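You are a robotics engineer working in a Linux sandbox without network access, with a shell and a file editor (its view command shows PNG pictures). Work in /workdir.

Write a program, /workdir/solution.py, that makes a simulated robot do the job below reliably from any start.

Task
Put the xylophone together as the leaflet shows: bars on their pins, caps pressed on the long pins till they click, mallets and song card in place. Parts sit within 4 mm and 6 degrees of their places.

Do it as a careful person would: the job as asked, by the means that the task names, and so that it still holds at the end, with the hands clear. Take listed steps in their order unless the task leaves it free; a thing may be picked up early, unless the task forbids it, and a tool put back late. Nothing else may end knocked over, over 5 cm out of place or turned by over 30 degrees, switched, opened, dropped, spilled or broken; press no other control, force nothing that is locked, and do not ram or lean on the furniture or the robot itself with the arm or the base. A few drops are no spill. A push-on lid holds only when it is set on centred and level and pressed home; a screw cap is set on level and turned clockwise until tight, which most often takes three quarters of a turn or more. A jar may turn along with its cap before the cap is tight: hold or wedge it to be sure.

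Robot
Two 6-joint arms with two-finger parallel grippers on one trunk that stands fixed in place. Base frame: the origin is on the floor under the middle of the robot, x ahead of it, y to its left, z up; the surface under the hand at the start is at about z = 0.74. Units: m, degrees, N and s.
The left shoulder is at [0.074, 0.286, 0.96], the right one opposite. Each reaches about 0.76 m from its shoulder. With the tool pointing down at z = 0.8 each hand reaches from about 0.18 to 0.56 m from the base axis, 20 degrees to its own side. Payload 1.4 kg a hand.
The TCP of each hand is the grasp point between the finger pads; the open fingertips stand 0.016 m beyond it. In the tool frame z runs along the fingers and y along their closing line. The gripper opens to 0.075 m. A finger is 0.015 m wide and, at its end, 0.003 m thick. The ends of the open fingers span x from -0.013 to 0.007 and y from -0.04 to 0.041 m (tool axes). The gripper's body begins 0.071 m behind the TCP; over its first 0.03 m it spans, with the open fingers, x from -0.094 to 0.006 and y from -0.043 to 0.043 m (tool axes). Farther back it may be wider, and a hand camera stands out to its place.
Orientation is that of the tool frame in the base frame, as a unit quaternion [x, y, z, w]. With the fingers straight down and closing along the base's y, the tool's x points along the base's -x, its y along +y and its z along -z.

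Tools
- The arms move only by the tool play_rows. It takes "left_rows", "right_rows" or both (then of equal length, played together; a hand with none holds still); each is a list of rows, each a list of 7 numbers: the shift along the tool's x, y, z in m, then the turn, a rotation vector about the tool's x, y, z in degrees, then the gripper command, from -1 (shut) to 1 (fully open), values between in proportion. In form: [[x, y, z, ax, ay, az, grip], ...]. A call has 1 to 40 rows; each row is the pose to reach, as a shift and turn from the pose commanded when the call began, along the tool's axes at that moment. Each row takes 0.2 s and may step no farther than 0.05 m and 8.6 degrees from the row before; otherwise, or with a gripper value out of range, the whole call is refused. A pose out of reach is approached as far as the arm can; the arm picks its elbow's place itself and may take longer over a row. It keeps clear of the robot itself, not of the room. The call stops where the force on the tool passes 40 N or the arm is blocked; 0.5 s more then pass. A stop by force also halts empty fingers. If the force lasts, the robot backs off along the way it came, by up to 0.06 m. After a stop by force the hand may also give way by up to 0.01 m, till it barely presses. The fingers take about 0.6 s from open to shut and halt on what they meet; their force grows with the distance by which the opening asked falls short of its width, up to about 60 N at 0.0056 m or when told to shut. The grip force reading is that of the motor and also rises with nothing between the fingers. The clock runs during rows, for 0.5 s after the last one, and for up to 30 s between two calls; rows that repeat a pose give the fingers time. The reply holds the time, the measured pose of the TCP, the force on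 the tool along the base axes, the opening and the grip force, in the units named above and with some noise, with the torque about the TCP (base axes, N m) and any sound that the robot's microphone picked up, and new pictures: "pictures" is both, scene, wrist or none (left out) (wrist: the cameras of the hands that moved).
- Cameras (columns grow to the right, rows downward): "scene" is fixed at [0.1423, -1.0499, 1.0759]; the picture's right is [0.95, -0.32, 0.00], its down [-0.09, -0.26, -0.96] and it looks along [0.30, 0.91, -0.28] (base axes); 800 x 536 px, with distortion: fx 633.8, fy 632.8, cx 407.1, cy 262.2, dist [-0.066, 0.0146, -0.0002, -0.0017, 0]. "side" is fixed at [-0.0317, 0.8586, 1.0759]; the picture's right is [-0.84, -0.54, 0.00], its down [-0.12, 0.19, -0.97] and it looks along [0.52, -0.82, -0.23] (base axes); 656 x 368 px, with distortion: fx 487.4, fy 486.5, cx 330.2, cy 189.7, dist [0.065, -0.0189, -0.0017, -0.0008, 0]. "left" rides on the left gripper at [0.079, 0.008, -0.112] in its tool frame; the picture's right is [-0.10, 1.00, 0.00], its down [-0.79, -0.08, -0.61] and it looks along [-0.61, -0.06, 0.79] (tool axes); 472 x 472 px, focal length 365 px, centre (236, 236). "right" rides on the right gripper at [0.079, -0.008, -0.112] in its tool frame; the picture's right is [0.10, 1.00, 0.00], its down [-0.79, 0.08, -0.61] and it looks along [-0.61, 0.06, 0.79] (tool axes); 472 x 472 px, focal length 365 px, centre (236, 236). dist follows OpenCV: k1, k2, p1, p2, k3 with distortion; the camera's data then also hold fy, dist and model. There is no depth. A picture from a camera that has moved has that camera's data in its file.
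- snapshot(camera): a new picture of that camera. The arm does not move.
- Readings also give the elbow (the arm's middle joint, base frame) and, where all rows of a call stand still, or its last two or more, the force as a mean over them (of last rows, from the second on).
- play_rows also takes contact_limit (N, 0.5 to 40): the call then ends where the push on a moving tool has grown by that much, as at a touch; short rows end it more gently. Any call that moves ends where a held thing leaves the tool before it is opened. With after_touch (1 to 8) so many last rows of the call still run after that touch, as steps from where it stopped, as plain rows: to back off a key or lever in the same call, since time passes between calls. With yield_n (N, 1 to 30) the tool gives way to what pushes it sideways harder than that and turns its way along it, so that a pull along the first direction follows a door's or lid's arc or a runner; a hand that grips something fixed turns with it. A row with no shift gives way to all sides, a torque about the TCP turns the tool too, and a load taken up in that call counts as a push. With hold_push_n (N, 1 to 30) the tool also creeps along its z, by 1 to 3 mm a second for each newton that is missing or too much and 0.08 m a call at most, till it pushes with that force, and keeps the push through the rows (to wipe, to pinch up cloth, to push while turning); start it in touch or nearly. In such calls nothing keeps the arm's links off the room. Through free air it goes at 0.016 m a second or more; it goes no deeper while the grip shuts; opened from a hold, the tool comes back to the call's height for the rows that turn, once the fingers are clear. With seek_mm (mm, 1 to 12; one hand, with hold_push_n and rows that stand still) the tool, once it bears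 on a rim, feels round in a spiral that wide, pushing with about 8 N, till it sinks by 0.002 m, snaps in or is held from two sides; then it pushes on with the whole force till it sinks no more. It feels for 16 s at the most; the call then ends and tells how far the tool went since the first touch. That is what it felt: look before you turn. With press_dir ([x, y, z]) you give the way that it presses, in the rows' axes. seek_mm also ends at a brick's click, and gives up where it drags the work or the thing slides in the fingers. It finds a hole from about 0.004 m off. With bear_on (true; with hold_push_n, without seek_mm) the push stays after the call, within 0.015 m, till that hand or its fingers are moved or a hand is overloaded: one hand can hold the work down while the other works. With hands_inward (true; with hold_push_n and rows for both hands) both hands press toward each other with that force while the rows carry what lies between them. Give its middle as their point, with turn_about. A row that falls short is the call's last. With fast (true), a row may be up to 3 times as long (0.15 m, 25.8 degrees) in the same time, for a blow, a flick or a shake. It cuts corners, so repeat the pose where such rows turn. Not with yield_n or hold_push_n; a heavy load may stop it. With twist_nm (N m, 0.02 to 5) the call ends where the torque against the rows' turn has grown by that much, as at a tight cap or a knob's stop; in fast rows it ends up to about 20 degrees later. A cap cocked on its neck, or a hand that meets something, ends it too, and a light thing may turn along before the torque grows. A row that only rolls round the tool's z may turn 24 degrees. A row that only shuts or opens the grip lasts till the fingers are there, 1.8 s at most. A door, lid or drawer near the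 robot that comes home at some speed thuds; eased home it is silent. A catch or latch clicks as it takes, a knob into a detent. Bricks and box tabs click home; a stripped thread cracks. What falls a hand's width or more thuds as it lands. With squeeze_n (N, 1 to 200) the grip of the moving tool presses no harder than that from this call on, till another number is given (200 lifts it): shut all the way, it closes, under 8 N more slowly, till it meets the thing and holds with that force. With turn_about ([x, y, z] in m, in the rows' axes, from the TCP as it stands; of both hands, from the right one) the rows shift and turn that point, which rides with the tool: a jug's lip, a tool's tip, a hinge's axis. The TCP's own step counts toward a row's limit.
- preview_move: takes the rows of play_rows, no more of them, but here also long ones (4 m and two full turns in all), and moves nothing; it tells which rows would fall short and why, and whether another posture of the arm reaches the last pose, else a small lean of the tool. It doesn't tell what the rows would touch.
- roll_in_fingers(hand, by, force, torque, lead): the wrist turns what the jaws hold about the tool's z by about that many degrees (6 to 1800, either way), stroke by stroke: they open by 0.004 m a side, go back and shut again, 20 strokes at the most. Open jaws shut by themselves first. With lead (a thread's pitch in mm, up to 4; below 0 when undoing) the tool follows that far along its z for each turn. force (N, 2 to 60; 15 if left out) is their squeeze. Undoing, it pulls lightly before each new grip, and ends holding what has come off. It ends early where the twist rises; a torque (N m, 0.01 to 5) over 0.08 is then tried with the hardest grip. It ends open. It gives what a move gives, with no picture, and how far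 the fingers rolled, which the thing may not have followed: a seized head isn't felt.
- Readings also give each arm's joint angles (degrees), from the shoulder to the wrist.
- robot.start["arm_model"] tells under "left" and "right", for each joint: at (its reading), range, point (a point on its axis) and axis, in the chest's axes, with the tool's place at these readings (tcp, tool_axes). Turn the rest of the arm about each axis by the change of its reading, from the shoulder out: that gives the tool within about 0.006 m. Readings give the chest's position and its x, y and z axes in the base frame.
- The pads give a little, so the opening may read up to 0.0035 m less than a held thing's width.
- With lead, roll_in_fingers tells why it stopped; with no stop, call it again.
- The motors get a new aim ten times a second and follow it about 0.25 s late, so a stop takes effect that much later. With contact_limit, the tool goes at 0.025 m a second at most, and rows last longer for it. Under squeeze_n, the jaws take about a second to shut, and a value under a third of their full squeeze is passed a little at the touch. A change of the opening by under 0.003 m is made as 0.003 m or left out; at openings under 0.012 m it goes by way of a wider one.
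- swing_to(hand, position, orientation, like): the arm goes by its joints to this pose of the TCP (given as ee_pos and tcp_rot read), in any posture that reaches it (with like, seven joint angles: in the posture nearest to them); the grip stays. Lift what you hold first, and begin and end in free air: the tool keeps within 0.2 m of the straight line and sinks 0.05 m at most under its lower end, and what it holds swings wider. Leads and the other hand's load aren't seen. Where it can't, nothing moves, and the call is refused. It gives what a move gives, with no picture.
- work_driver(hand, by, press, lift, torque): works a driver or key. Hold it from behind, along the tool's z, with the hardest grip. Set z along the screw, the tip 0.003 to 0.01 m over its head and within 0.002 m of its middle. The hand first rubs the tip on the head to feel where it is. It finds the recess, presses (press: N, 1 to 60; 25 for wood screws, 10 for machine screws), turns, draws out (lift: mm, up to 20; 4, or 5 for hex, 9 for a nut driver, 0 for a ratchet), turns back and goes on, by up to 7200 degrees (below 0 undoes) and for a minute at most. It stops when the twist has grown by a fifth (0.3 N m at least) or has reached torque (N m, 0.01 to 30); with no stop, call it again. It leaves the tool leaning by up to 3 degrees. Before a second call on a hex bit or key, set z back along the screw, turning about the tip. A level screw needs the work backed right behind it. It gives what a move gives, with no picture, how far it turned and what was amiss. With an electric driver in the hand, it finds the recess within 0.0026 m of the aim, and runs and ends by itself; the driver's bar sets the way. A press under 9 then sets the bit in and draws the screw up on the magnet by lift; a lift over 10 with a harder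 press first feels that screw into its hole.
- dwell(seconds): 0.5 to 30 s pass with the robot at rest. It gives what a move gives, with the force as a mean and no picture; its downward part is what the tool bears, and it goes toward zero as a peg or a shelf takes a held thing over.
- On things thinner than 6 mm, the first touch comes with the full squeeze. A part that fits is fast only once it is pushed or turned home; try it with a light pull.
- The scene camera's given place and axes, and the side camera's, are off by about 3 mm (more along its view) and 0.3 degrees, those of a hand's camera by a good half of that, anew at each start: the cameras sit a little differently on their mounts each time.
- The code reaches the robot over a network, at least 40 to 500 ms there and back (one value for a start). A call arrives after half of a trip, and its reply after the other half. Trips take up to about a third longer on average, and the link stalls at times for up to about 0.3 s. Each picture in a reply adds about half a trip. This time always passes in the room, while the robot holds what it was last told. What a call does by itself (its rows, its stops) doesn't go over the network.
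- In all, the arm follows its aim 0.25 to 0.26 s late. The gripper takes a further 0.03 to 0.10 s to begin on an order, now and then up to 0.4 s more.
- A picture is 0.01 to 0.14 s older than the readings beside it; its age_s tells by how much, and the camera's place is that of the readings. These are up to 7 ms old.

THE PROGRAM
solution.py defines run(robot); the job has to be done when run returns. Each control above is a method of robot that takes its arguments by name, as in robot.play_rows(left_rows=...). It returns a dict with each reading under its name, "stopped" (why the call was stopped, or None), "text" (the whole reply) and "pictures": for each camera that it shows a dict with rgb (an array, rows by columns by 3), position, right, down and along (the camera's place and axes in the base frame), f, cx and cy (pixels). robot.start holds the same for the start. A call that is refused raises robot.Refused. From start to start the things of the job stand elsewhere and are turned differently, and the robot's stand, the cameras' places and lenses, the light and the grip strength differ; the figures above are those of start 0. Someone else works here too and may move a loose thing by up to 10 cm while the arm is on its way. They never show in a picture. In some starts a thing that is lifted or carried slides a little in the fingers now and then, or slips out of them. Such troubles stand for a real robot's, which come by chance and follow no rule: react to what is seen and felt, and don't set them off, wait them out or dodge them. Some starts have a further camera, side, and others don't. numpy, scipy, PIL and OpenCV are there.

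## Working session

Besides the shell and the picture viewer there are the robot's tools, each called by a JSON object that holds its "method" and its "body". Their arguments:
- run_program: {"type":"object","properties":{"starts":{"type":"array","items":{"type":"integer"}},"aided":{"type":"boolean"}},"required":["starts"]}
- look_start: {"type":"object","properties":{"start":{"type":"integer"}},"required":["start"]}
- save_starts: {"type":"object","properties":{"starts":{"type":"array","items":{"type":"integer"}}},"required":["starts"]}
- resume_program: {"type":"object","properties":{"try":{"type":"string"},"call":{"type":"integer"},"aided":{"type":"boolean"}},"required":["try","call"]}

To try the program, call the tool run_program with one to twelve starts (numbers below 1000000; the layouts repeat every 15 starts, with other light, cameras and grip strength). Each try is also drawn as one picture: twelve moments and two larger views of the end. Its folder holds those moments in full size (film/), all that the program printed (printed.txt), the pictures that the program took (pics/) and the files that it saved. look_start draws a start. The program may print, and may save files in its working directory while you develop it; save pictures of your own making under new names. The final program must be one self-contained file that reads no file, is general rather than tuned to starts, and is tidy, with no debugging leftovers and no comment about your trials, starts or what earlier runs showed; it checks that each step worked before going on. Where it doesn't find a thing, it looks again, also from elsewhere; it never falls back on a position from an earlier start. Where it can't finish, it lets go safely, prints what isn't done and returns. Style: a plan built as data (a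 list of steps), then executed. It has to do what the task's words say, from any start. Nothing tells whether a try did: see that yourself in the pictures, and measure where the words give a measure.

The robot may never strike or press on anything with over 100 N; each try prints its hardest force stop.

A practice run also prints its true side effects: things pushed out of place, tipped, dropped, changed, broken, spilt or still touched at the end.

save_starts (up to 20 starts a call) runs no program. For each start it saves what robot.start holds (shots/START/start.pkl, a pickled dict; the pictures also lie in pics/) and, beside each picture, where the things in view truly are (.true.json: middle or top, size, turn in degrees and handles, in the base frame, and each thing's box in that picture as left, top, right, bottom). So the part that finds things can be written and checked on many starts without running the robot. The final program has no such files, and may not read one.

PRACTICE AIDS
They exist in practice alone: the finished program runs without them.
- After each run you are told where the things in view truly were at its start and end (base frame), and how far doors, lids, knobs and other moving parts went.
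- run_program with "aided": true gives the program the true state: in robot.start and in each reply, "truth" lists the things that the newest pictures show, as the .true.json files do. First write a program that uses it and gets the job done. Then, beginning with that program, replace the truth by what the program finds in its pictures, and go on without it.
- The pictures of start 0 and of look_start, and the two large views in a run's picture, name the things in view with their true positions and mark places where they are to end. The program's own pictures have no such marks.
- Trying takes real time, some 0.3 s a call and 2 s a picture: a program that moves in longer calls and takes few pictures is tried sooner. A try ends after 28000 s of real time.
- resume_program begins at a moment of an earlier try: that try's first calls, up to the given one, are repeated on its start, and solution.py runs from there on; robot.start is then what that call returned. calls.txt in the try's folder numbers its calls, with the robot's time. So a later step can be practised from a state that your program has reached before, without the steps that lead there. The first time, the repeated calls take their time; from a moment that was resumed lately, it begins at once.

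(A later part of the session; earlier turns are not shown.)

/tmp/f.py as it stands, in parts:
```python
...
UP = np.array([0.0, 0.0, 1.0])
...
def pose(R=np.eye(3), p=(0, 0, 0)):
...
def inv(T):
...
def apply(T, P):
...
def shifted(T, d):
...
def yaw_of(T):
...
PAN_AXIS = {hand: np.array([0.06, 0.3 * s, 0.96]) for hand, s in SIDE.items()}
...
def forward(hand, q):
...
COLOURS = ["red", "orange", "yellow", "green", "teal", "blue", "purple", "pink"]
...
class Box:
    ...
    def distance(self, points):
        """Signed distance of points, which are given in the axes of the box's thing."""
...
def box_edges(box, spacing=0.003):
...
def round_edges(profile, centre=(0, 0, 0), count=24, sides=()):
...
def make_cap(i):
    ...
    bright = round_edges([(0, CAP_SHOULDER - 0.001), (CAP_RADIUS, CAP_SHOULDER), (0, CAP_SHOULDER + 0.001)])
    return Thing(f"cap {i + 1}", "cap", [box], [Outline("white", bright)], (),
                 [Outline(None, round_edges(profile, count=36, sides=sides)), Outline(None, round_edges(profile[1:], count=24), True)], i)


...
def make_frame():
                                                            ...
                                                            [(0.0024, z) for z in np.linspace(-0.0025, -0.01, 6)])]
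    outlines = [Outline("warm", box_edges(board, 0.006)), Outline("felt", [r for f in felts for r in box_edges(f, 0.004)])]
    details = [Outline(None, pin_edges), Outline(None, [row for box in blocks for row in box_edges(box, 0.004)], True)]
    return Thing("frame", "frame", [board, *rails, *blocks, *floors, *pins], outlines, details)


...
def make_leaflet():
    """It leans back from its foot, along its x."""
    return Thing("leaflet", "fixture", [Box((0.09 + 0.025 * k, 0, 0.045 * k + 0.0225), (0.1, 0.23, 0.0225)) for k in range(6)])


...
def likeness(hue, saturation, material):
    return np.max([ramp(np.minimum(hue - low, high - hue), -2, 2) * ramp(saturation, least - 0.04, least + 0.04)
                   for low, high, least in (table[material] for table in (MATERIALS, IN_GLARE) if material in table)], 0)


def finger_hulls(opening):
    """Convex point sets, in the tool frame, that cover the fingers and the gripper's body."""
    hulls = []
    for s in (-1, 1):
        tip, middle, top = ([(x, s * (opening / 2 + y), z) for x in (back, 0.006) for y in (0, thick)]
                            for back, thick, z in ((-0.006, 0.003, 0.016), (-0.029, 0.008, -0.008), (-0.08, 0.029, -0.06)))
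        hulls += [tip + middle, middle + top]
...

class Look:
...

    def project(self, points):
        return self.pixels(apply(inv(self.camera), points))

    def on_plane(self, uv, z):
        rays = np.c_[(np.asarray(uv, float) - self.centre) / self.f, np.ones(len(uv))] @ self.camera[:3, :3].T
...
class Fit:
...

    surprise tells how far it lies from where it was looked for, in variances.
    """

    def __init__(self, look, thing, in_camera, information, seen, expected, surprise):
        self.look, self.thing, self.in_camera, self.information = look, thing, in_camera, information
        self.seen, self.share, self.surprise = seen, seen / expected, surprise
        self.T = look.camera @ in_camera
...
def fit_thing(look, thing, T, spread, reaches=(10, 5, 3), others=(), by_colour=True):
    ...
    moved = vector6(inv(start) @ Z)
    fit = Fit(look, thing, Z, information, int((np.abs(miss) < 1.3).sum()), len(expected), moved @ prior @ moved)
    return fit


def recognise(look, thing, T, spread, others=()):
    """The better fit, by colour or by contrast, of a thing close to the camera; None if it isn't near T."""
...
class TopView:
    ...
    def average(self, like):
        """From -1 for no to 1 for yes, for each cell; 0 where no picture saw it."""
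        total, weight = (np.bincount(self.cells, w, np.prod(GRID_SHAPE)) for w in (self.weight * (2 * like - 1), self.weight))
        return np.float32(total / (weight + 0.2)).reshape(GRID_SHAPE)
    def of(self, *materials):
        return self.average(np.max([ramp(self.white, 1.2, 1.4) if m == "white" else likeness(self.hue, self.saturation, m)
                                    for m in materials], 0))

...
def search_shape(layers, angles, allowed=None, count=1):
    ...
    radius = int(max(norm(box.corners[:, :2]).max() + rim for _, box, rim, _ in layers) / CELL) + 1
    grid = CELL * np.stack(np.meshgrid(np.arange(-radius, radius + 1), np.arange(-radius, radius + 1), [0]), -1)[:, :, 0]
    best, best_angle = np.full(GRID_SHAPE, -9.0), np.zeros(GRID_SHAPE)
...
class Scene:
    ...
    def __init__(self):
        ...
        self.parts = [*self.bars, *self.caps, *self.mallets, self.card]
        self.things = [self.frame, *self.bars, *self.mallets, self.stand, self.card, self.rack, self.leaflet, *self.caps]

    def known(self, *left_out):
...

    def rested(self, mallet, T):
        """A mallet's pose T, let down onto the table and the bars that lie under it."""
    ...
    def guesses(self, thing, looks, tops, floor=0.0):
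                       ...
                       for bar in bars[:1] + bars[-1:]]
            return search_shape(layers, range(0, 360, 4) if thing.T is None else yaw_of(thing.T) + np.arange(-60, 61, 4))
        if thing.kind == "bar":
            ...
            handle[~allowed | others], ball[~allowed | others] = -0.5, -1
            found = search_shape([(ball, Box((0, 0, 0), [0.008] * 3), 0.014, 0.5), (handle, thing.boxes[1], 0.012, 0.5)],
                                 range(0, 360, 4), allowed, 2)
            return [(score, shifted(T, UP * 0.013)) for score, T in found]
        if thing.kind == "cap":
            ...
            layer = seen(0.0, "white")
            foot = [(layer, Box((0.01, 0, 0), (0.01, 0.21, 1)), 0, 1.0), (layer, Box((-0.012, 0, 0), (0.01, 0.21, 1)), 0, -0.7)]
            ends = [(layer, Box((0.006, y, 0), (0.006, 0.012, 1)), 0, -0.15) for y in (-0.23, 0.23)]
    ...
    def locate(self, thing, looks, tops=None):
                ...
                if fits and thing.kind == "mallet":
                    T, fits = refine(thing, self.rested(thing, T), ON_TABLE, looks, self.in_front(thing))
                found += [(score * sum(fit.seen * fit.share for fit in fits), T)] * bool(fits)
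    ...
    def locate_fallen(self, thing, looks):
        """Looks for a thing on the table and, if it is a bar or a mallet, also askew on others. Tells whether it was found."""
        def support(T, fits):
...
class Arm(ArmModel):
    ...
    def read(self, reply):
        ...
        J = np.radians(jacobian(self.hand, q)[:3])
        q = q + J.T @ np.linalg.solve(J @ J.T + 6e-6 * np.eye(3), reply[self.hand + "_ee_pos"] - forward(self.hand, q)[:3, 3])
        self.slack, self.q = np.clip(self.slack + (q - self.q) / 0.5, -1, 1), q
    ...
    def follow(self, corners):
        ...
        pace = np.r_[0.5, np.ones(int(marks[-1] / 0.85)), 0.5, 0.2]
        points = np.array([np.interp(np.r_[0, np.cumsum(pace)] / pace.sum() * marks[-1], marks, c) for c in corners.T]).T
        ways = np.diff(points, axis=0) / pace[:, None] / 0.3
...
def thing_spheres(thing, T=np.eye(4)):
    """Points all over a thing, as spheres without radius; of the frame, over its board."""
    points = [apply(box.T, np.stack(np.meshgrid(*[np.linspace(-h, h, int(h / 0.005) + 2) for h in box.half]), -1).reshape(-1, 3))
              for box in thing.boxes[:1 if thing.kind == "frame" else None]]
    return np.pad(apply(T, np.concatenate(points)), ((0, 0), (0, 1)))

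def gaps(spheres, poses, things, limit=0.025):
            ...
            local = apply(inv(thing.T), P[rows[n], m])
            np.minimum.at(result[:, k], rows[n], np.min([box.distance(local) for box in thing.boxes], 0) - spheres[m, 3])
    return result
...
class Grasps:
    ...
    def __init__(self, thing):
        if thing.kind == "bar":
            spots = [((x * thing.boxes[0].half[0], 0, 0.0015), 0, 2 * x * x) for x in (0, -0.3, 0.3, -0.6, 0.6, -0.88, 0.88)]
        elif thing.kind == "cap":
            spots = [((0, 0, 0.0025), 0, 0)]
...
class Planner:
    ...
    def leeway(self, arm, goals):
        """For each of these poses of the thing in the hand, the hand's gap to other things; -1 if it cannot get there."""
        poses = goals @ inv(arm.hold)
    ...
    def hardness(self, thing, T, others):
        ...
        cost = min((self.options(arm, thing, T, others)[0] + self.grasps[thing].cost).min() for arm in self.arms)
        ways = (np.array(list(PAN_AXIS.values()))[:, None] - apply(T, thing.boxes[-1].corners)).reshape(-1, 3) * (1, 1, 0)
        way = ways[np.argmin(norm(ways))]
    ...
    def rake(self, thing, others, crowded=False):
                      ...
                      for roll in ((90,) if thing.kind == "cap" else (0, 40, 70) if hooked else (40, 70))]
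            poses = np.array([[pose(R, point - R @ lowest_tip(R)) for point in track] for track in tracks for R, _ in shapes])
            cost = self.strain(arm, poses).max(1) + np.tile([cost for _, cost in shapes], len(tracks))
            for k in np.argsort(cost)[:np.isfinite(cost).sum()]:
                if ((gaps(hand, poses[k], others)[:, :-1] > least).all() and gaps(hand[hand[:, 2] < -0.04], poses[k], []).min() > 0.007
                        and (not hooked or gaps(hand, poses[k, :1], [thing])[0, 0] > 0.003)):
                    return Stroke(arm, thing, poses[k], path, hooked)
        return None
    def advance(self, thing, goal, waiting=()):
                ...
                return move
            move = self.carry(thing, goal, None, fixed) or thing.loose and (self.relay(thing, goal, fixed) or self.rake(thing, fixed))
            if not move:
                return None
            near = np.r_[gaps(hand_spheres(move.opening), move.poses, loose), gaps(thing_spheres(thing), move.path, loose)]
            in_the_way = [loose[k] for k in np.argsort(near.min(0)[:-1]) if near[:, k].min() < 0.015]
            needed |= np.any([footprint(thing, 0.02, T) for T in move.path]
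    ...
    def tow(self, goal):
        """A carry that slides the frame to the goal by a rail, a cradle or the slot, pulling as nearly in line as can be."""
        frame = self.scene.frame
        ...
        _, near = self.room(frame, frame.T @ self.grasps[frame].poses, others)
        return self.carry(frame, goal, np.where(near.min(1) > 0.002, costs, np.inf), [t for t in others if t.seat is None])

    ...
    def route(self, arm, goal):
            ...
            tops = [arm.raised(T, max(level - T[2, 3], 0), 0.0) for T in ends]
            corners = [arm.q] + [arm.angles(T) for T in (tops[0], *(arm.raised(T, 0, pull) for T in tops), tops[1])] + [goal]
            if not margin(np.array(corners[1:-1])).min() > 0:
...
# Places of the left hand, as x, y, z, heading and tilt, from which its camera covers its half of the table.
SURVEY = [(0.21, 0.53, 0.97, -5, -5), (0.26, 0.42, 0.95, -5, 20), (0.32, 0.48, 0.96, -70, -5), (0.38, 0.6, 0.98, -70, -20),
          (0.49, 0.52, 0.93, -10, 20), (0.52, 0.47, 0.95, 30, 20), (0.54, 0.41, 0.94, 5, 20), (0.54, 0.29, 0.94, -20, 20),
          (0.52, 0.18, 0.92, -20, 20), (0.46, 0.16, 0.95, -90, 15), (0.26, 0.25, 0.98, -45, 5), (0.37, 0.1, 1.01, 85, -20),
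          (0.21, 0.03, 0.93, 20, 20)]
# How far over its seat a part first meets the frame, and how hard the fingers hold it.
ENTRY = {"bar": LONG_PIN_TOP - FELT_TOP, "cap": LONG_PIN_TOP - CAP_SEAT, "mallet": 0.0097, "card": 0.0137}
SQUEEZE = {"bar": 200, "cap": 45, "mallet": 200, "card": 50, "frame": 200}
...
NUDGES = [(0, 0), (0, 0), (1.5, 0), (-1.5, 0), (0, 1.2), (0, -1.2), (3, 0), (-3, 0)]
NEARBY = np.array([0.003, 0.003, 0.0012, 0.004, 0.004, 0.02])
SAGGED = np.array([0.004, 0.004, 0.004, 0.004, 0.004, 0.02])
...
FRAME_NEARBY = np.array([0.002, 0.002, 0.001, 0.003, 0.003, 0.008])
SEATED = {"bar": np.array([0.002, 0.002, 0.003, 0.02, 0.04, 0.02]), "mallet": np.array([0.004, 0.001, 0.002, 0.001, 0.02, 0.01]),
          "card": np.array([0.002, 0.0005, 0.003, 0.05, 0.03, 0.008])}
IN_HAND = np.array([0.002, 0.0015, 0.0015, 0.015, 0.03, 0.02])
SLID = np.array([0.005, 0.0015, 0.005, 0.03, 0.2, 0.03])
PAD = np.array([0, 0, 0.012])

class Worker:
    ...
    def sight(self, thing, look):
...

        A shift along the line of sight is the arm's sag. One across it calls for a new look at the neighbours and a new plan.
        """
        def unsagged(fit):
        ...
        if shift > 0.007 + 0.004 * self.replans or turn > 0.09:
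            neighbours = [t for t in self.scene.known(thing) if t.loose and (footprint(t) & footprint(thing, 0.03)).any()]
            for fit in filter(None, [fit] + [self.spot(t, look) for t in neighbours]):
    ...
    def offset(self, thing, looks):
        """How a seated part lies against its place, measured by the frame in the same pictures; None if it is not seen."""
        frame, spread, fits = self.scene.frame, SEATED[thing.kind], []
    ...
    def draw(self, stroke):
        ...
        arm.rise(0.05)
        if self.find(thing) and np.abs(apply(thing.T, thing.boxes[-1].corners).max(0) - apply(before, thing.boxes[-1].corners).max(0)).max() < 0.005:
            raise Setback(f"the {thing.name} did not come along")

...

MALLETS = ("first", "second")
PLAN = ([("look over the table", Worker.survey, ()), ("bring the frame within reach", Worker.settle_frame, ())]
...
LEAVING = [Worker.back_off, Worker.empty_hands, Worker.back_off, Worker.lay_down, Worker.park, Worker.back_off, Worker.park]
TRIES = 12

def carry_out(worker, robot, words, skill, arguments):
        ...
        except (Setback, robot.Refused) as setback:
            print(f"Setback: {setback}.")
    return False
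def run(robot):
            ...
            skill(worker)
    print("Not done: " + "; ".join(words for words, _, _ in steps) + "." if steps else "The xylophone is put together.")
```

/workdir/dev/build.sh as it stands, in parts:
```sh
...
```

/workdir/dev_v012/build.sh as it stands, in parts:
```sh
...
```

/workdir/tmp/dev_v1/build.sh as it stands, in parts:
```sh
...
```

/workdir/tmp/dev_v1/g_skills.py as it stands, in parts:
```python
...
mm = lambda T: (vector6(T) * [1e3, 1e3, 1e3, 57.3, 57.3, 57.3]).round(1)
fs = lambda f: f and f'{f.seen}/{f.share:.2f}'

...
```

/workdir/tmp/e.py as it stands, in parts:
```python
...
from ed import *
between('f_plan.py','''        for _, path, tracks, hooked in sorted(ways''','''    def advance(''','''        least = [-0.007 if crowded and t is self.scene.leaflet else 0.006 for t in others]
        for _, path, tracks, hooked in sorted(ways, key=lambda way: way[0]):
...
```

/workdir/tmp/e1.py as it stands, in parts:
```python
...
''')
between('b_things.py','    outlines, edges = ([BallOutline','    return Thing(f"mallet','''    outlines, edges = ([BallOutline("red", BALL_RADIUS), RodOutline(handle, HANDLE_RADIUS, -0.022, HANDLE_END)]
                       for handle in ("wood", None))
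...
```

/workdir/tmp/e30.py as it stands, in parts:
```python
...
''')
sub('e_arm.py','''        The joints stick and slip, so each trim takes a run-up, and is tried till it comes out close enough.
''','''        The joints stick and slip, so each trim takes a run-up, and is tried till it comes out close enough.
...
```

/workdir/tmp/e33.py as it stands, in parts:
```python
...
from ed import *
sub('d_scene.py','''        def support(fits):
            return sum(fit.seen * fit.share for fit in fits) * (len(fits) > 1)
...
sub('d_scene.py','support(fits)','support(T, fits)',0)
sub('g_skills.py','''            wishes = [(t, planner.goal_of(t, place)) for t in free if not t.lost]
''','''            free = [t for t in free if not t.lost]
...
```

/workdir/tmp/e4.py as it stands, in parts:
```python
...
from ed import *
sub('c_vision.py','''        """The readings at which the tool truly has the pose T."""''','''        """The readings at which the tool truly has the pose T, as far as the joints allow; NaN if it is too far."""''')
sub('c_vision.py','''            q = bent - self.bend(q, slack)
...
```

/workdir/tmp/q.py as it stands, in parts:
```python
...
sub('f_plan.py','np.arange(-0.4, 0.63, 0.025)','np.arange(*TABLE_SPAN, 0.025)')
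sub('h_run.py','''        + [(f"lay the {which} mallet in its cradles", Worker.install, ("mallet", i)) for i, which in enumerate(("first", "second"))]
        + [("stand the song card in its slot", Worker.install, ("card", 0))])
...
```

```bash
cd /workdir/tmp; cp -r ../dev dev_021; cat > tidy1.py <<'EOF'
from ed import *
sub('b_things.py', '''    return Thing(f"cap {i + 1}", "cap", [box], [Outline("white", bright)], (),
                 [Outline(None, round_edges(profile, count=36, sides=sides)), Outline(None, round_edges(profile[1:], count=24), True)], i)''',
'''    edges = [Outline(None, round_edges(profile, count=36, sides=sides)), Outline(None, round_edges(profile[1:]), True)]
    return Thing(f"cap {i + 1}", "cap", [box], [Outline("white", bright)], (), edges, i)''')
sub('b_things.py', '''    return Thing("leaflet", "fixture", [Box((0.09 + 0.025 * k, 0, 0.045 * k + 0.0225), (0.1, 0.23, 0.0225)) for k in range(6)])''',
'''    layers = [Box((0.09 + 0.025 * k, 0, 0.045 * k + 0.0225), (0.1, 0.23, 0.0225)) for k in range(6)]
    return Thing("leaflet", "fixture", layers)''')
sub('b_things.py', '''    outlines = [Outline("warm", box_edges(board, 0.006)), Outline("felt", [r for f in felts for r in box_edges(f, 0.004)])]
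    details = [Outline(None, pin_edges), Outline(None, [row for box in blocks for row in box_edges(box, 0.004)], True)]''',
'''    felt_edges, block_edges = ([row for box in boxes for row in box_edges(box, 0.004)] for boxes in (felts, blocks))
    outlines = [Outline("warm", box_edges(board, 0.006)), Outline("felt", felt_edges)]
    details = [Outline(None, pin_edges), Outline(None, block_edges, True)]''')
sub('c_vision.py', '''    return np.max([ramp(np.minimum(hue - low, high - hue), -2, 2) * ramp(saturation, least - 0.04, least + 0.04)
                   for low, high, least in (table[material] for table in (MATERIALS, IN_GLARE) if material in table)], 0)''',
'''    ranges = [table[material] for table in (MATERIALS, IN_GLARE) if material in table]
    return np.max([ramp(np.minimum(hue - low, high - hue), -2, 2) * ramp(saturation, least - 0.04, least + 0.04)
                   for low, high, least in ranges], 0)''')
sub('c_vision.py', '''    hulls = []
    for s in (-1, 1):
''', '''    hulls, sections = [], ((-0.006, 0.003, 0.016), (-0.029, 0.008, -0.008), (-0.08, 0.029, -0.06))
    for s in (-1, 1):
''')
sub('c_vision.py', "for back, thick, z in ((-0.006, 0.003, 0.016), (-0.029, 0.008, -0.008), (-0.08, 0.029, -0.06)))", "for back, thick, z in sections)")
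sub('c_vision.py', '''    def project(self, points):
        return self.pixels(apply(inv(self.camera), points))

''', '')
sub('c_vision.py', '''        total, weight = (np.bincount(self.cells, w, np.prod(GRID_SHAPE)) for w in (self.weight * (2 * like - 1), self.weight))''',
'''        total, weight = (np.bincount(self.cells, self.weight * w, np.prod(GRID_SHAPE)) for w in (2 * like - 1, 1))''')
sub('c_vision.py', '''        return self.average(np.max([ramp(self.white, 1.2, 1.4) if m == "white" else likeness(self.hue, self.saturation, m)
                                    for m in materials], 0))''',
'''        likes = [ramp(self.white, 1.2, 1.4) if material == "white" else likeness(self.hue, self.saturation, material)
                 for material in materials]
        return self.average(np.max(likes, 0))''')
sub('c_vision.py', '''    grid = CELL * np.stack(np.meshgrid(np.arange(-radius, radius + 1), np.arange(-radius, radius + 1), [0]), -1)[:, :, 0]''',
'''    span = np.arange(-radius, radius + 1)
    grid = CELL * np.stack(np.meshgrid(span, span, [0]), -1)[:, :, 0]''')
sub('c_vision.py', '''    surprise tells how far it lies from where it was looked for, in variances.
''', '''    surprise tells how far it lies from where it was looked for, and miss how far from other fits, in variances.
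''')
sub('c_vision.py', "self.seen, self.share, self.surprise = seen, seen / expected, surprise", "self.seen, self.share, self.surprise, self.miss = seen, seen / expected, surprise, 0.0")
sub('c_vision.py', '''    fit = Fit(look, thing, Z, information, int((np.abs(miss) < 1.3).sum()), len(expected), moved @ prior @ moved)
    fit.debug = (points, target, normal, coloured, miss, swell)  # dev
    fit.by_colour, fit.fine = by_colour, (int((np.abs(miss[coloured == 0]) < 1.3).sum()), int((expected[:, 7] == 0).sum()))  # dev
    return fit
''', '''    return Fit(look, thing, Z, information, int((np.abs(miss) < 1.3).sum()), len(expected), moved @ prior @ moved)
''')
sub('g_skills.py', '''f'{f.seen}/{f.share:.2f}{"" if f.by_colour else "c"}({f.fine[0]}/{f.fine[1]})\'''', '''f'{f.seen}/{f.share:.2f}\'''')
sub('d_scene.py', '''        self.things = [self.frame, *self.bars, *self.mallets, self.stand, self.card, self.rack, self.leaflet, *self.caps]''',
'''        self.things = [self.frame, *self.bars, *self.mallets, self.stand, self.card, self.rack, self.leaflet,
                       *self.caps]''')
sub('d_scene.py', "def rested(self, mallet, T):", "def rested(self, T):")
sub('d_scene.py', "self.rested(thing, T)", "self.rested(T)")
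sub('d_scene.py', '''            return search_shape(layers, range(0, 360, 4) if thing.T is None else yaw_of(thing.T) + np.arange(-60, 61, 4))''',
'''            angles = range(0, 360, 4) if thing.T is None else yaw_of(thing.T) + np.arange(-60, 61, 4)
            return search_shape(layers, angles)''')
sub('d_scene.py', '''            found = search_shape([(ball, Box((0, 0, 0), [0.008] * 3), 0.014, 0.5), (handle, thing.boxes[1], 0.012, 0.5)],
                                 range(0, 360, 4), allowed, 2)
            return [(score, shifted(T, UP * 0.013)) for score, T in found]''',
'''            layers = [(ball, Box((0, 0, 0), [0.008] * 3), 0.014, 0.5), (handle, thing.boxes[1], 0.012, 0.5)]
            return [(score, shifted(T, UP * 0.013)) for score, T in search_shape(layers, range(0, 360, 4), allowed, 2)]''')
sub('d_scene.py', '''            foot = [(layer, Box((0.01, 0, 0), (0.01, 0.21, 1)), 0, 1.0), (layer, Box((-0.012, 0, 0), (0.01, 0.21, 1)), 0, -0.7)]''',
'''            foot = [(layer, Box((x, 0, 0), (0.01, 0.21, 1)), 0, weight) for x, weight in ((0.01, 1.0), (-0.012, -0.7))]''')
sub('d_scene.py', '''"""Looks for a thing on the table and, if it is a bar or a mallet, also askew on others. Tells whether it was found."""''',
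'''"""The same for a thing that fell: a bar or a mallet may also lie askew on others."""''')
sub('e_arm.py', '''        q = q + J.T @ np.linalg.solve(J @ J.T + 6e-6 * np.eye(3), reply[self.hand + "_ee_pos"] - forward(self.hand, q)[:3, 3])''',
'''        off = reply[self.hand + "_ee_pos"] - forward(self.hand, q)[:3, 3]
        q = q + J.T @ np.linalg.solve(J @ J.T + 6e-6 * np.eye(3), off)''')
sub('e_arm.py', '''        points = np.array([np.interp(np.r_[0, np.cumsum(pace)] / pace.sum() * marks[-1], marks, c) for c in corners.T]).T''',
'''        progress = np.r_[0, np.cumsum(pace)] / pace.sum() * marks[-1]
        points = np.array([np.interp(progress, marks, joint) for joint in corners.T]).T''')
sub('f_plan.py', '''    points = [apply(box.T, np.stack(np.meshgrid(*[np.linspace(-h, h, int(h / 0.005) + 2) for h in box.half]), -1).reshape(-1, 3))
              for box in thing.boxes[:1 if thing.kind == "frame" else None]]
''', '''    points = []
    for box in thing.boxes[:1 if thing.kind == "frame" else None]:
        grid = np.meshgrid(*[np.linspace(-h, h, int(h / 0.005) + 2) for h in box.half])
        points.append(apply(box.T, np.stack(grid, -1).reshape(-1, 3)))
''')
sub('f_plan.py', '''            np.minimum.at(result[:, k], rows[n], np.min([box.distance(local) for box in thing.boxes], 0) - spheres[m, 3])''',
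'''            distance = np.min([box.distance(local) for box in thing.boxes], 0)
            np.minimum.at(result[:, k], rows[n], distance - spheres[m, 3])''')
sub('f_plan.py', '''            spots = [((x * thing.boxes[0].half[0], 0, 0.0015), 0, 2 * x * x) for x in (0, -0.3, 0.3, -0.6, 0.6, -0.88, 0.88)]''',
'''            spots = [((x * thing.boxes[0].half[0], 0, 0.0015), 0, 2 * x * x)
                     for x in (0, -0.3, 0.3, -0.6, 0.6, -0.88, 0.88)]''')
sub('f_plan.py', '''"""For each of these poses of the thing in the hand, the hand's gap to other things; -1 if it cannot get there."""''',
'''"""For each of these poses of the held thing, the hand's gap to other things; -1 if it cannot get there."""''')
sub('f_plan.py', '''        ways = (np.array(list(PAN_AXIS.values()))[:, None] - apply(T, thing.boxes[-1].corners)).reshape(-1, 3) * (1, 1, 0)''',
'''        ways = np.concatenate([axis - apply(T, thing.boxes[-1].corners) for axis in PAN_AXIS.values()]) * (1, 1, 0)''')
sub('f_plan.py', '''            poses = np.array([[pose(R, point - R @ lowest_tip(R)) for point in track] for track in tracks for R, _ in shapes])''',
'''            poses = np.array([[pose(R, point - R @ lowest_tip(R)) for point in track]
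                              for track in tracks for R, _ in shapes])''')
sub('f_plan.py', '''                if ((gaps(hand, poses[k], others)[:, :-1] > least).all() and gaps(hand[hand[:, 2] < -0.04], poses[k], []).min() > 0.007
''', '''                if ((gaps(hand, poses[k], others)[:, :-1] > least).all()
                        and gaps(hand[hand[:, 2] < -0.04], poses[k], []).min() > 0.007
''')
sub('f_plan.py', '''            move = self.carry(thing, goal, None, fixed) or thing.loose and (self.relay(thing, goal, fixed) or self.rake(thing, fixed))''',
'''            move = (self.carry(thing, goal, None, fixed)
                    or thing.loose and (self.relay(thing, goal, fixed) or self.rake(thing, fixed)))''')
sub('f_plan.py', '''            near = np.r_[gaps(hand_spheres(move.opening), move.poses, loose), gaps(thing_spheres(thing), move.path, loose)]''',
'''            near = np.r_[gaps(hand_spheres(move.opening), move.poses, loose),
                         gaps(thing_spheres(thing), move.path, loose)]''')
sub('f_plan.py', '''"""A carry that slides the frame to the goal by a rail, a cradle or the slot, pulling as nearly in line as can be."""''',
'''"""A carry that slides the frame to the goal by a rail, a cradle or the slot, pulling nearly in line."""''')
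sub('f_plan.py', '''        return self.carry(frame, goal, np.where(near.min(1) > 0.002, costs, np.inf), [t for t in others if t.seat is None])''',
'''        costs = np.where(near.min(1) > 0.002, costs, np.inf)
        return self.carry(frame, goal, costs, [t for t in others if t.seat is None])''')
sub('f_plan.py', '''            corners = [arm.q] + [arm.angles(T) for T in (tops[0], *(arm.raised(T, 0, pull) for T in tops), tops[1])] + [goal]''',
'''            between = [tops[0], *(arm.raised(T, 0, pull) for T in tops), tops[1]]
            corners = [arm.q, *map(arm.angles, between), goal]''')
between('g_skills.py', 'SURVEY = [', '# How far over', '''SURVEY = [(0.21, 0.53, 0.97, -5, -5), (0.26, 0.42, 0.95, -5, 20), (0.32, 0.48, 0.96, -70, -5),
          (0.38, 0.6, 0.98, -70, -20), (0.49, 0.52, 0.93, -10, 20), (0.52, 0.47, 0.95, 30, 20),
          (0.54, 0.41, 0.94, 5, 20), (0.54, 0.29, 0.94, -20, 20), (0.52, 0.18, 0.92, -20, 20),
          (0.46, 0.16, 0.95, -90, 15), (0.26, 0.25, 0.98, -45, 5), (0.37, 0.1, 1.01, 85, -20),
          (0.21, 0.03, 0.93, 20, 20)]
''')
sub('g_skills.py', '''SEATED = {"bar": np.array([0.002, 0.002, 0.003, 0.02, 0.04, 0.02]), "mallet"''', '''SEATED = {"bar": np.array([0.002, 0.002, 0.003, 0.02, 0.04, 0.02]),
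          "mallet"''')
sub('g_skills.py', '''NEARBY = np.array([0.003,''', '''# How far a pose may be off, along and about the thing's axes in m and rad, in each kind of looking.
NEARBY = np.array([0.003,''')
sub('g_skills.py', '''PAD = np.array([0, 0, 0.012])''', '''# Where the pads bear on a thing, in the tool frame.
PAD = np.array([0, 0, 0.012])''')
sub('g_skills.py', '''        A shift along the line of sight is the arm's sag. One across it calls for a new look at the neighbours and a new plan.''',
'''        A shift along the line of sight is the arm's sag.
        One across it calls for a new look at the neighbours and a new plan.''')
sub('g_skills.py', '''            neighbours = [t for t in self.scene.known(thing) if t.loose and (footprint(t) & footprint(thing, 0.03)).any()]''',
'''            around = footprint(thing, 0.03)
            neighbours = [t for t in self.scene.known(thing) if t.loose and (footprint(t) & around).any()]''')
sub('g_skills.py', '''"""How a seated part lies against its place, measured by the frame in the same pictures; None if it is not seen."""''',
'''"""How a seated part lies against its place, measured by the frame in the same pictures; None if unseen."""''')
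sub('g_skills.py', '''        if self.find(thing) and np.abs(apply(thing.T, thing.boxes[-1].corners).max(0) - apply(before, thing.boxes[-1].corners).max(0)).max() < 0.005:
            raise Setback(f"the {thing.name} did not come along")''',
'''        if self.find(thing):
            was, now = (apply(T, thing.boxes[-1].corners).max(0) for T in (before, thing.T))
            if np.abs(now - was).max() < 0.005:
                raise Setback(f"the {thing.name} did not come along")''')
between('h_run.py', 'MALLETS = (', 'TRIES = 12', '''# Each step: what it does, the skill that does it, and the skill's arguments.
PLAN = [
    ("look over the table", Worker.survey, ()),
    ("bring the frame within reach", Worker.settle_frame, ()),
    *((f"put the {colour} bar on its pins", Worker.install, ("bar", i)) for i, colour in enumerate(COLOURS)),
    *((f"press a cap on the {colour} bar's long pin", Worker.install, ("cap", i)) for i, colour in enumerate(COLOURS)),
    ("bring the cradles and the slot within reach", Worker.settle_frame, ()),
    ("lay the first mallet in its cradles", Worker.install, ("mallet", 0)),
    ("lay the second mallet in its cradles", Worker.install, ("mallet", 1)),
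    ("stand the song card in its slot", Worker.install, ("card", 0)),
    ("see that the first mallet still lies right", Worker.install, ("mallet", 0)),
    ("see that the second mallet still lies right", Worker.install, ("mallet", 1)),
]
# Each of these is tried at the end, whatever became of the one before.
LEAVING = [Worker.back_off, Worker.empty_hands, Worker.back_off, Worker.lay_down,
           Worker.park, Worker.back_off, Worker.park]
''')
sub('h_run.py', '''            print(f"Setback: {setback}.")''', '''            print(f"Setback in '{words}': {setback}.")''')
sub('h_run.py', '''    print("Not done: " + "; ".join(words for words, _, _ in steps) + "." if steps else "The xylophone is put together.")''',
'''    if steps:
        print("Not done: " + "; ".join(words for words, _, _ in steps) + ".")
    else:
        print("The xylophone is put together.")''')
EOF
python3 tidy1.py; cd ../dev; python3 final.py /tmp/f.py; awk 'length > 120 {print FNR": "length": "$0}' /tmp/f.py; cat ../tmp/fake.py | head -60
```

```text
2210 lines; longer than 120: 0 ; longest 120
"""kinematic smoke test of the skills, with stubbed vision and random troubles"""
import sys,time,os; sys.path.insert(0,'/workdir/dev')
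from u import *; import lib; from lib import *
os.chdir('/tmp')
s=int(sys.argv[1]); P=float(sys.argv[2]); rng=np.random.default_rng(s)
class Fake:
    class Refused(Exception): pass
    def __init__(f):
        f.start=start(0); f.q={h:np.delete(f.start[h+'_joint angles'],2) for h in SIDE}; f.aim=dict(f.q); f.op={h:.075 for h in SIDE}; f.heard=None; f.w=None; f.n=0; f.has={h:0 for h in SIDE}
    def reply(f,stopped=None):
        r={'stopped':stopped,'text':'','heard':f.heard,'clock':f.n}; f.heard=None; f.n+=1; lib.LOG.append(0)
        for h in SIDE: r[h+'_joint angles']=np.insert(f.q[h],2,0); r[h+'_ee_pos']=forward(h,f.q[h])[:3,3]; r[h+'_opening']=f.op[h]
        return r
    def go(f,h,a):
        assert np.isfinite(a).all(); f.aim[h]=a; fr=FRICTION+0.1*SHOULDER*np.abs(gravity_torque(h,a)); f.q[h]=np.clip(f.q[h],a+DROOP-fr,a+DROOP+fr)
    def swing_to(f,hand,position,orientation,like): f.go(hand,np.delete(like,2)); return f.reply()
    def play_rows(f,left_rows=None,right_rows=None,**kw):
        h='left' if left_rows else 'right'; rows=np.array(left_rows or right_rows); T0=forward(h,f.aim[h])
        d=np.diff(np.r_[np.zeros((1,7)),rows],axis=0); assert norm(d[:,:3]).max()<.05 and len(rows)<=40 and np.abs(rows[:,6]).max()<=1
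        for r in rows: f.go(h,inverse(h,T0@step6(np.r_[r[:3],np.radians(r[3:6])])))
        if 'squeeze_n' in kw: f.has[h]=WIDTH[f.w.move.thing.kind]*(rng.random()>P*3)
        if rows[-1,6]>-1: f.has[h]=0
        stop=None
        if f.has[h] and 'squeeze_n' not in kw and rng.random()<P: f.has[h]=0; stop='slipped'
        f.op[h]=max(f.has[h],.0375*(rows[-1,6]+1)); return f.reply(stop)
F=Fake()
class L:
    def __init__(l,arm): l.camera=arm.camera(arm.q,arm.slack); l.arm=arm
Arm.look=lambda a:L(a)
af=Arm.aim_for
def aim_for(a,q,way=0.0,force=(0,0,0),torque=(0,0,0)):
    if force[2]<-15 and sys._getframe(1).f_code.co_name!='can_press' and rng.random()>.3: F.heard='snap'
    return af(a,q,way,force if sys._getframe(1).f_code.co_name=='can_press' else (0,0,0))
Arm.aim_for=aim_for
class Ft:
    def __init__(f,look,T,t,sh=.9): f.thing=t; f.T,f.share,f.seen,f.by_colour,f.fine,f.in_camera=T,sh,50,True,(1,1),inv(look.camera)@T
lib.recognise=lambda look,t,T,sp,o=():None if rng.random()<P*2 else Ft(look,T,t)
lib.fit_thing=lambda look,t,T,*a:None if rng.random()<P/3 else Ft(look,T,t)
lib.fuse=lambda start,spread,fits,T:T
sc0,arms0=world(s); TR={t.name:t.T for t in sc0.things}
def locate(sc,t,looks,tops=None):
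    T=t.T
    if T is None or t.kind not in('frame','fixture') and (footprint(t)&footprint(sc.frame,.02)).any() or t.kind=='card': T=TR[t.name]
    if t.kind=='mallet': T=sc.rested(t,T)
    sc.place(t,T); t.lost=False; t.score=[]; return True
Scene.locate=Scene.locate_fallen=locate
def sketch(sc,arms,looks):
    for a,b in zip(arms,arms0): a.errors=b.errors
    for t in sc.things: t.T=TR[t.name]; t.lost=False
Scene.sketch=sketch; Scene.calibrate_finely=lambda *a:None
W=Worker.__init__
def init(w,r): W(w,r); F.w=w
Worker.__init__=init
lib.save_state=lambda *a:None
t0=time.time(); open('notes.txt','w'); lib.run(F); print(s,F.n,round(time.time()-t0))
```

```bash
cd /workdir/dev; python3 final.py /tmp/f.py; cat h_run.py; grep -n "rested(\|\.project(" /tmp/f.py ../tmp/fake.py u.py
```

```text
2210 lines; longer than 120: 0 ; longest 120


# ----------------------------------------------------------------------------- the plan

# Each step: what it does, the skill that does it, and the skill's arguments.
PLAN = [
    ("look over the table", Worker.survey, ()),
    ("bring the frame within reach", Worker.settle_frame, ()),
    *((f"put the {colour} bar on its pins", Worker.install, ("bar", i)) for i, colour in enumerate(COLOURS)),
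    *((f"press a cap on the {colour} bar's long pin", Worker.install, ("cap", i)) for i, colour in enumerate(COLOURS)),
    ("bring the cradles and the slot within reach", Worker.settle_frame, ()),
    ("lay the first mallet in its cradles", Worker.install, ("mallet", 0)),
    ("lay the second mallet in its cradles", Worker.install, ("mallet", 1)),
    ("stand the song card in its slot", Worker.install, ("card", 0)),
    ("see that the first mallet still lies right", Worker.install, ("mallet", 0)),
    ("see that the second mallet still lies right", Worker.install, ("mallet", 1)),
]
# Each of these is tried at the end, whatever became of the one before.
LEAVING = [Worker.back_off, Worker.empty_hands, Worker.back_off, Worker.lay_down,
           Worker.park, Worker.back_off, Worker.park]
TRIES = 12


def carry_out(worker, robot, words, skill, arguments):
    """Tries a step till it works, and tells whether it did."""
    worker.planner.shunned = []
    for attempt in range(TRIES):
        try:
            if attempt:
                worker.recover(thorough=attempt % 3 == 0)
            skill(worker, *arguments)
            return True
        except (Setback, robot.Refused) as setback:
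            note('SETBACK', words, setback)
            print(f"Setback in '{words}': {setback}.")
    return False


def run(robot):
    worker, steps = Worker(robot), list(PLAN)
    while steps and carry_out(worker, robot, *steps[0]):
        save_state(worker, steps[0][0])  # dev
        steps.pop(0)
    save_state(worker, 'end')  # dev
    for skill in LEAVING:
        with suppress(Setback, robot.Refused):
            skill(worker)
    if steps:
        print("Not done: " + "; ".join(words for words, _, _ in steps) + ".")
    else:
        print("The xylophone is put together.")
/tmp/f.py:914:    def rested(self, T):
/tmp/f.py:987:                    T, fits = refine(thing, self.rested(T), ON_TABLE, looks, self.in_front(thing))
../tmp/fake.py:44:    if t.kind=='mallet': T=sc.rested(t,T)
```

```bash
cd /workdir/dev; sed -i 's/sc.rested(t,T)/sc.rested(T)/' ../tmp/fake.py; ./build.sh; (timeout 500 python3 ../tmp/fake.py 3 0.003 2>&1 | tail -4) & (timeout 500 python3 ../tmp/fake.py 12 0.0 2>&1 | tail -4); wait; python3 final.py; python3 -c "
import ast;s=open('/workdir/solution.py').read();ast.parse(s);print(len(s), 'open(' in s, 'pickle' in s, 'truth' in s)"; cd /workdir; python3 -c "import solution; print(len(solution.PLAN))"; rm -rf __pycache__
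```

```text
Setback in 'put the blue bar on its pins': the left arm was stopped: slipped.
Setback in 'press a cap on the blue bar's long pin': the left arm was stopped: slipped.
The xylophone is put together.
3 648 22
The xylophone is put together.
12 538 24
2210 lines; longer than 120: 0 ; longest 120
113757 False False False
24
```

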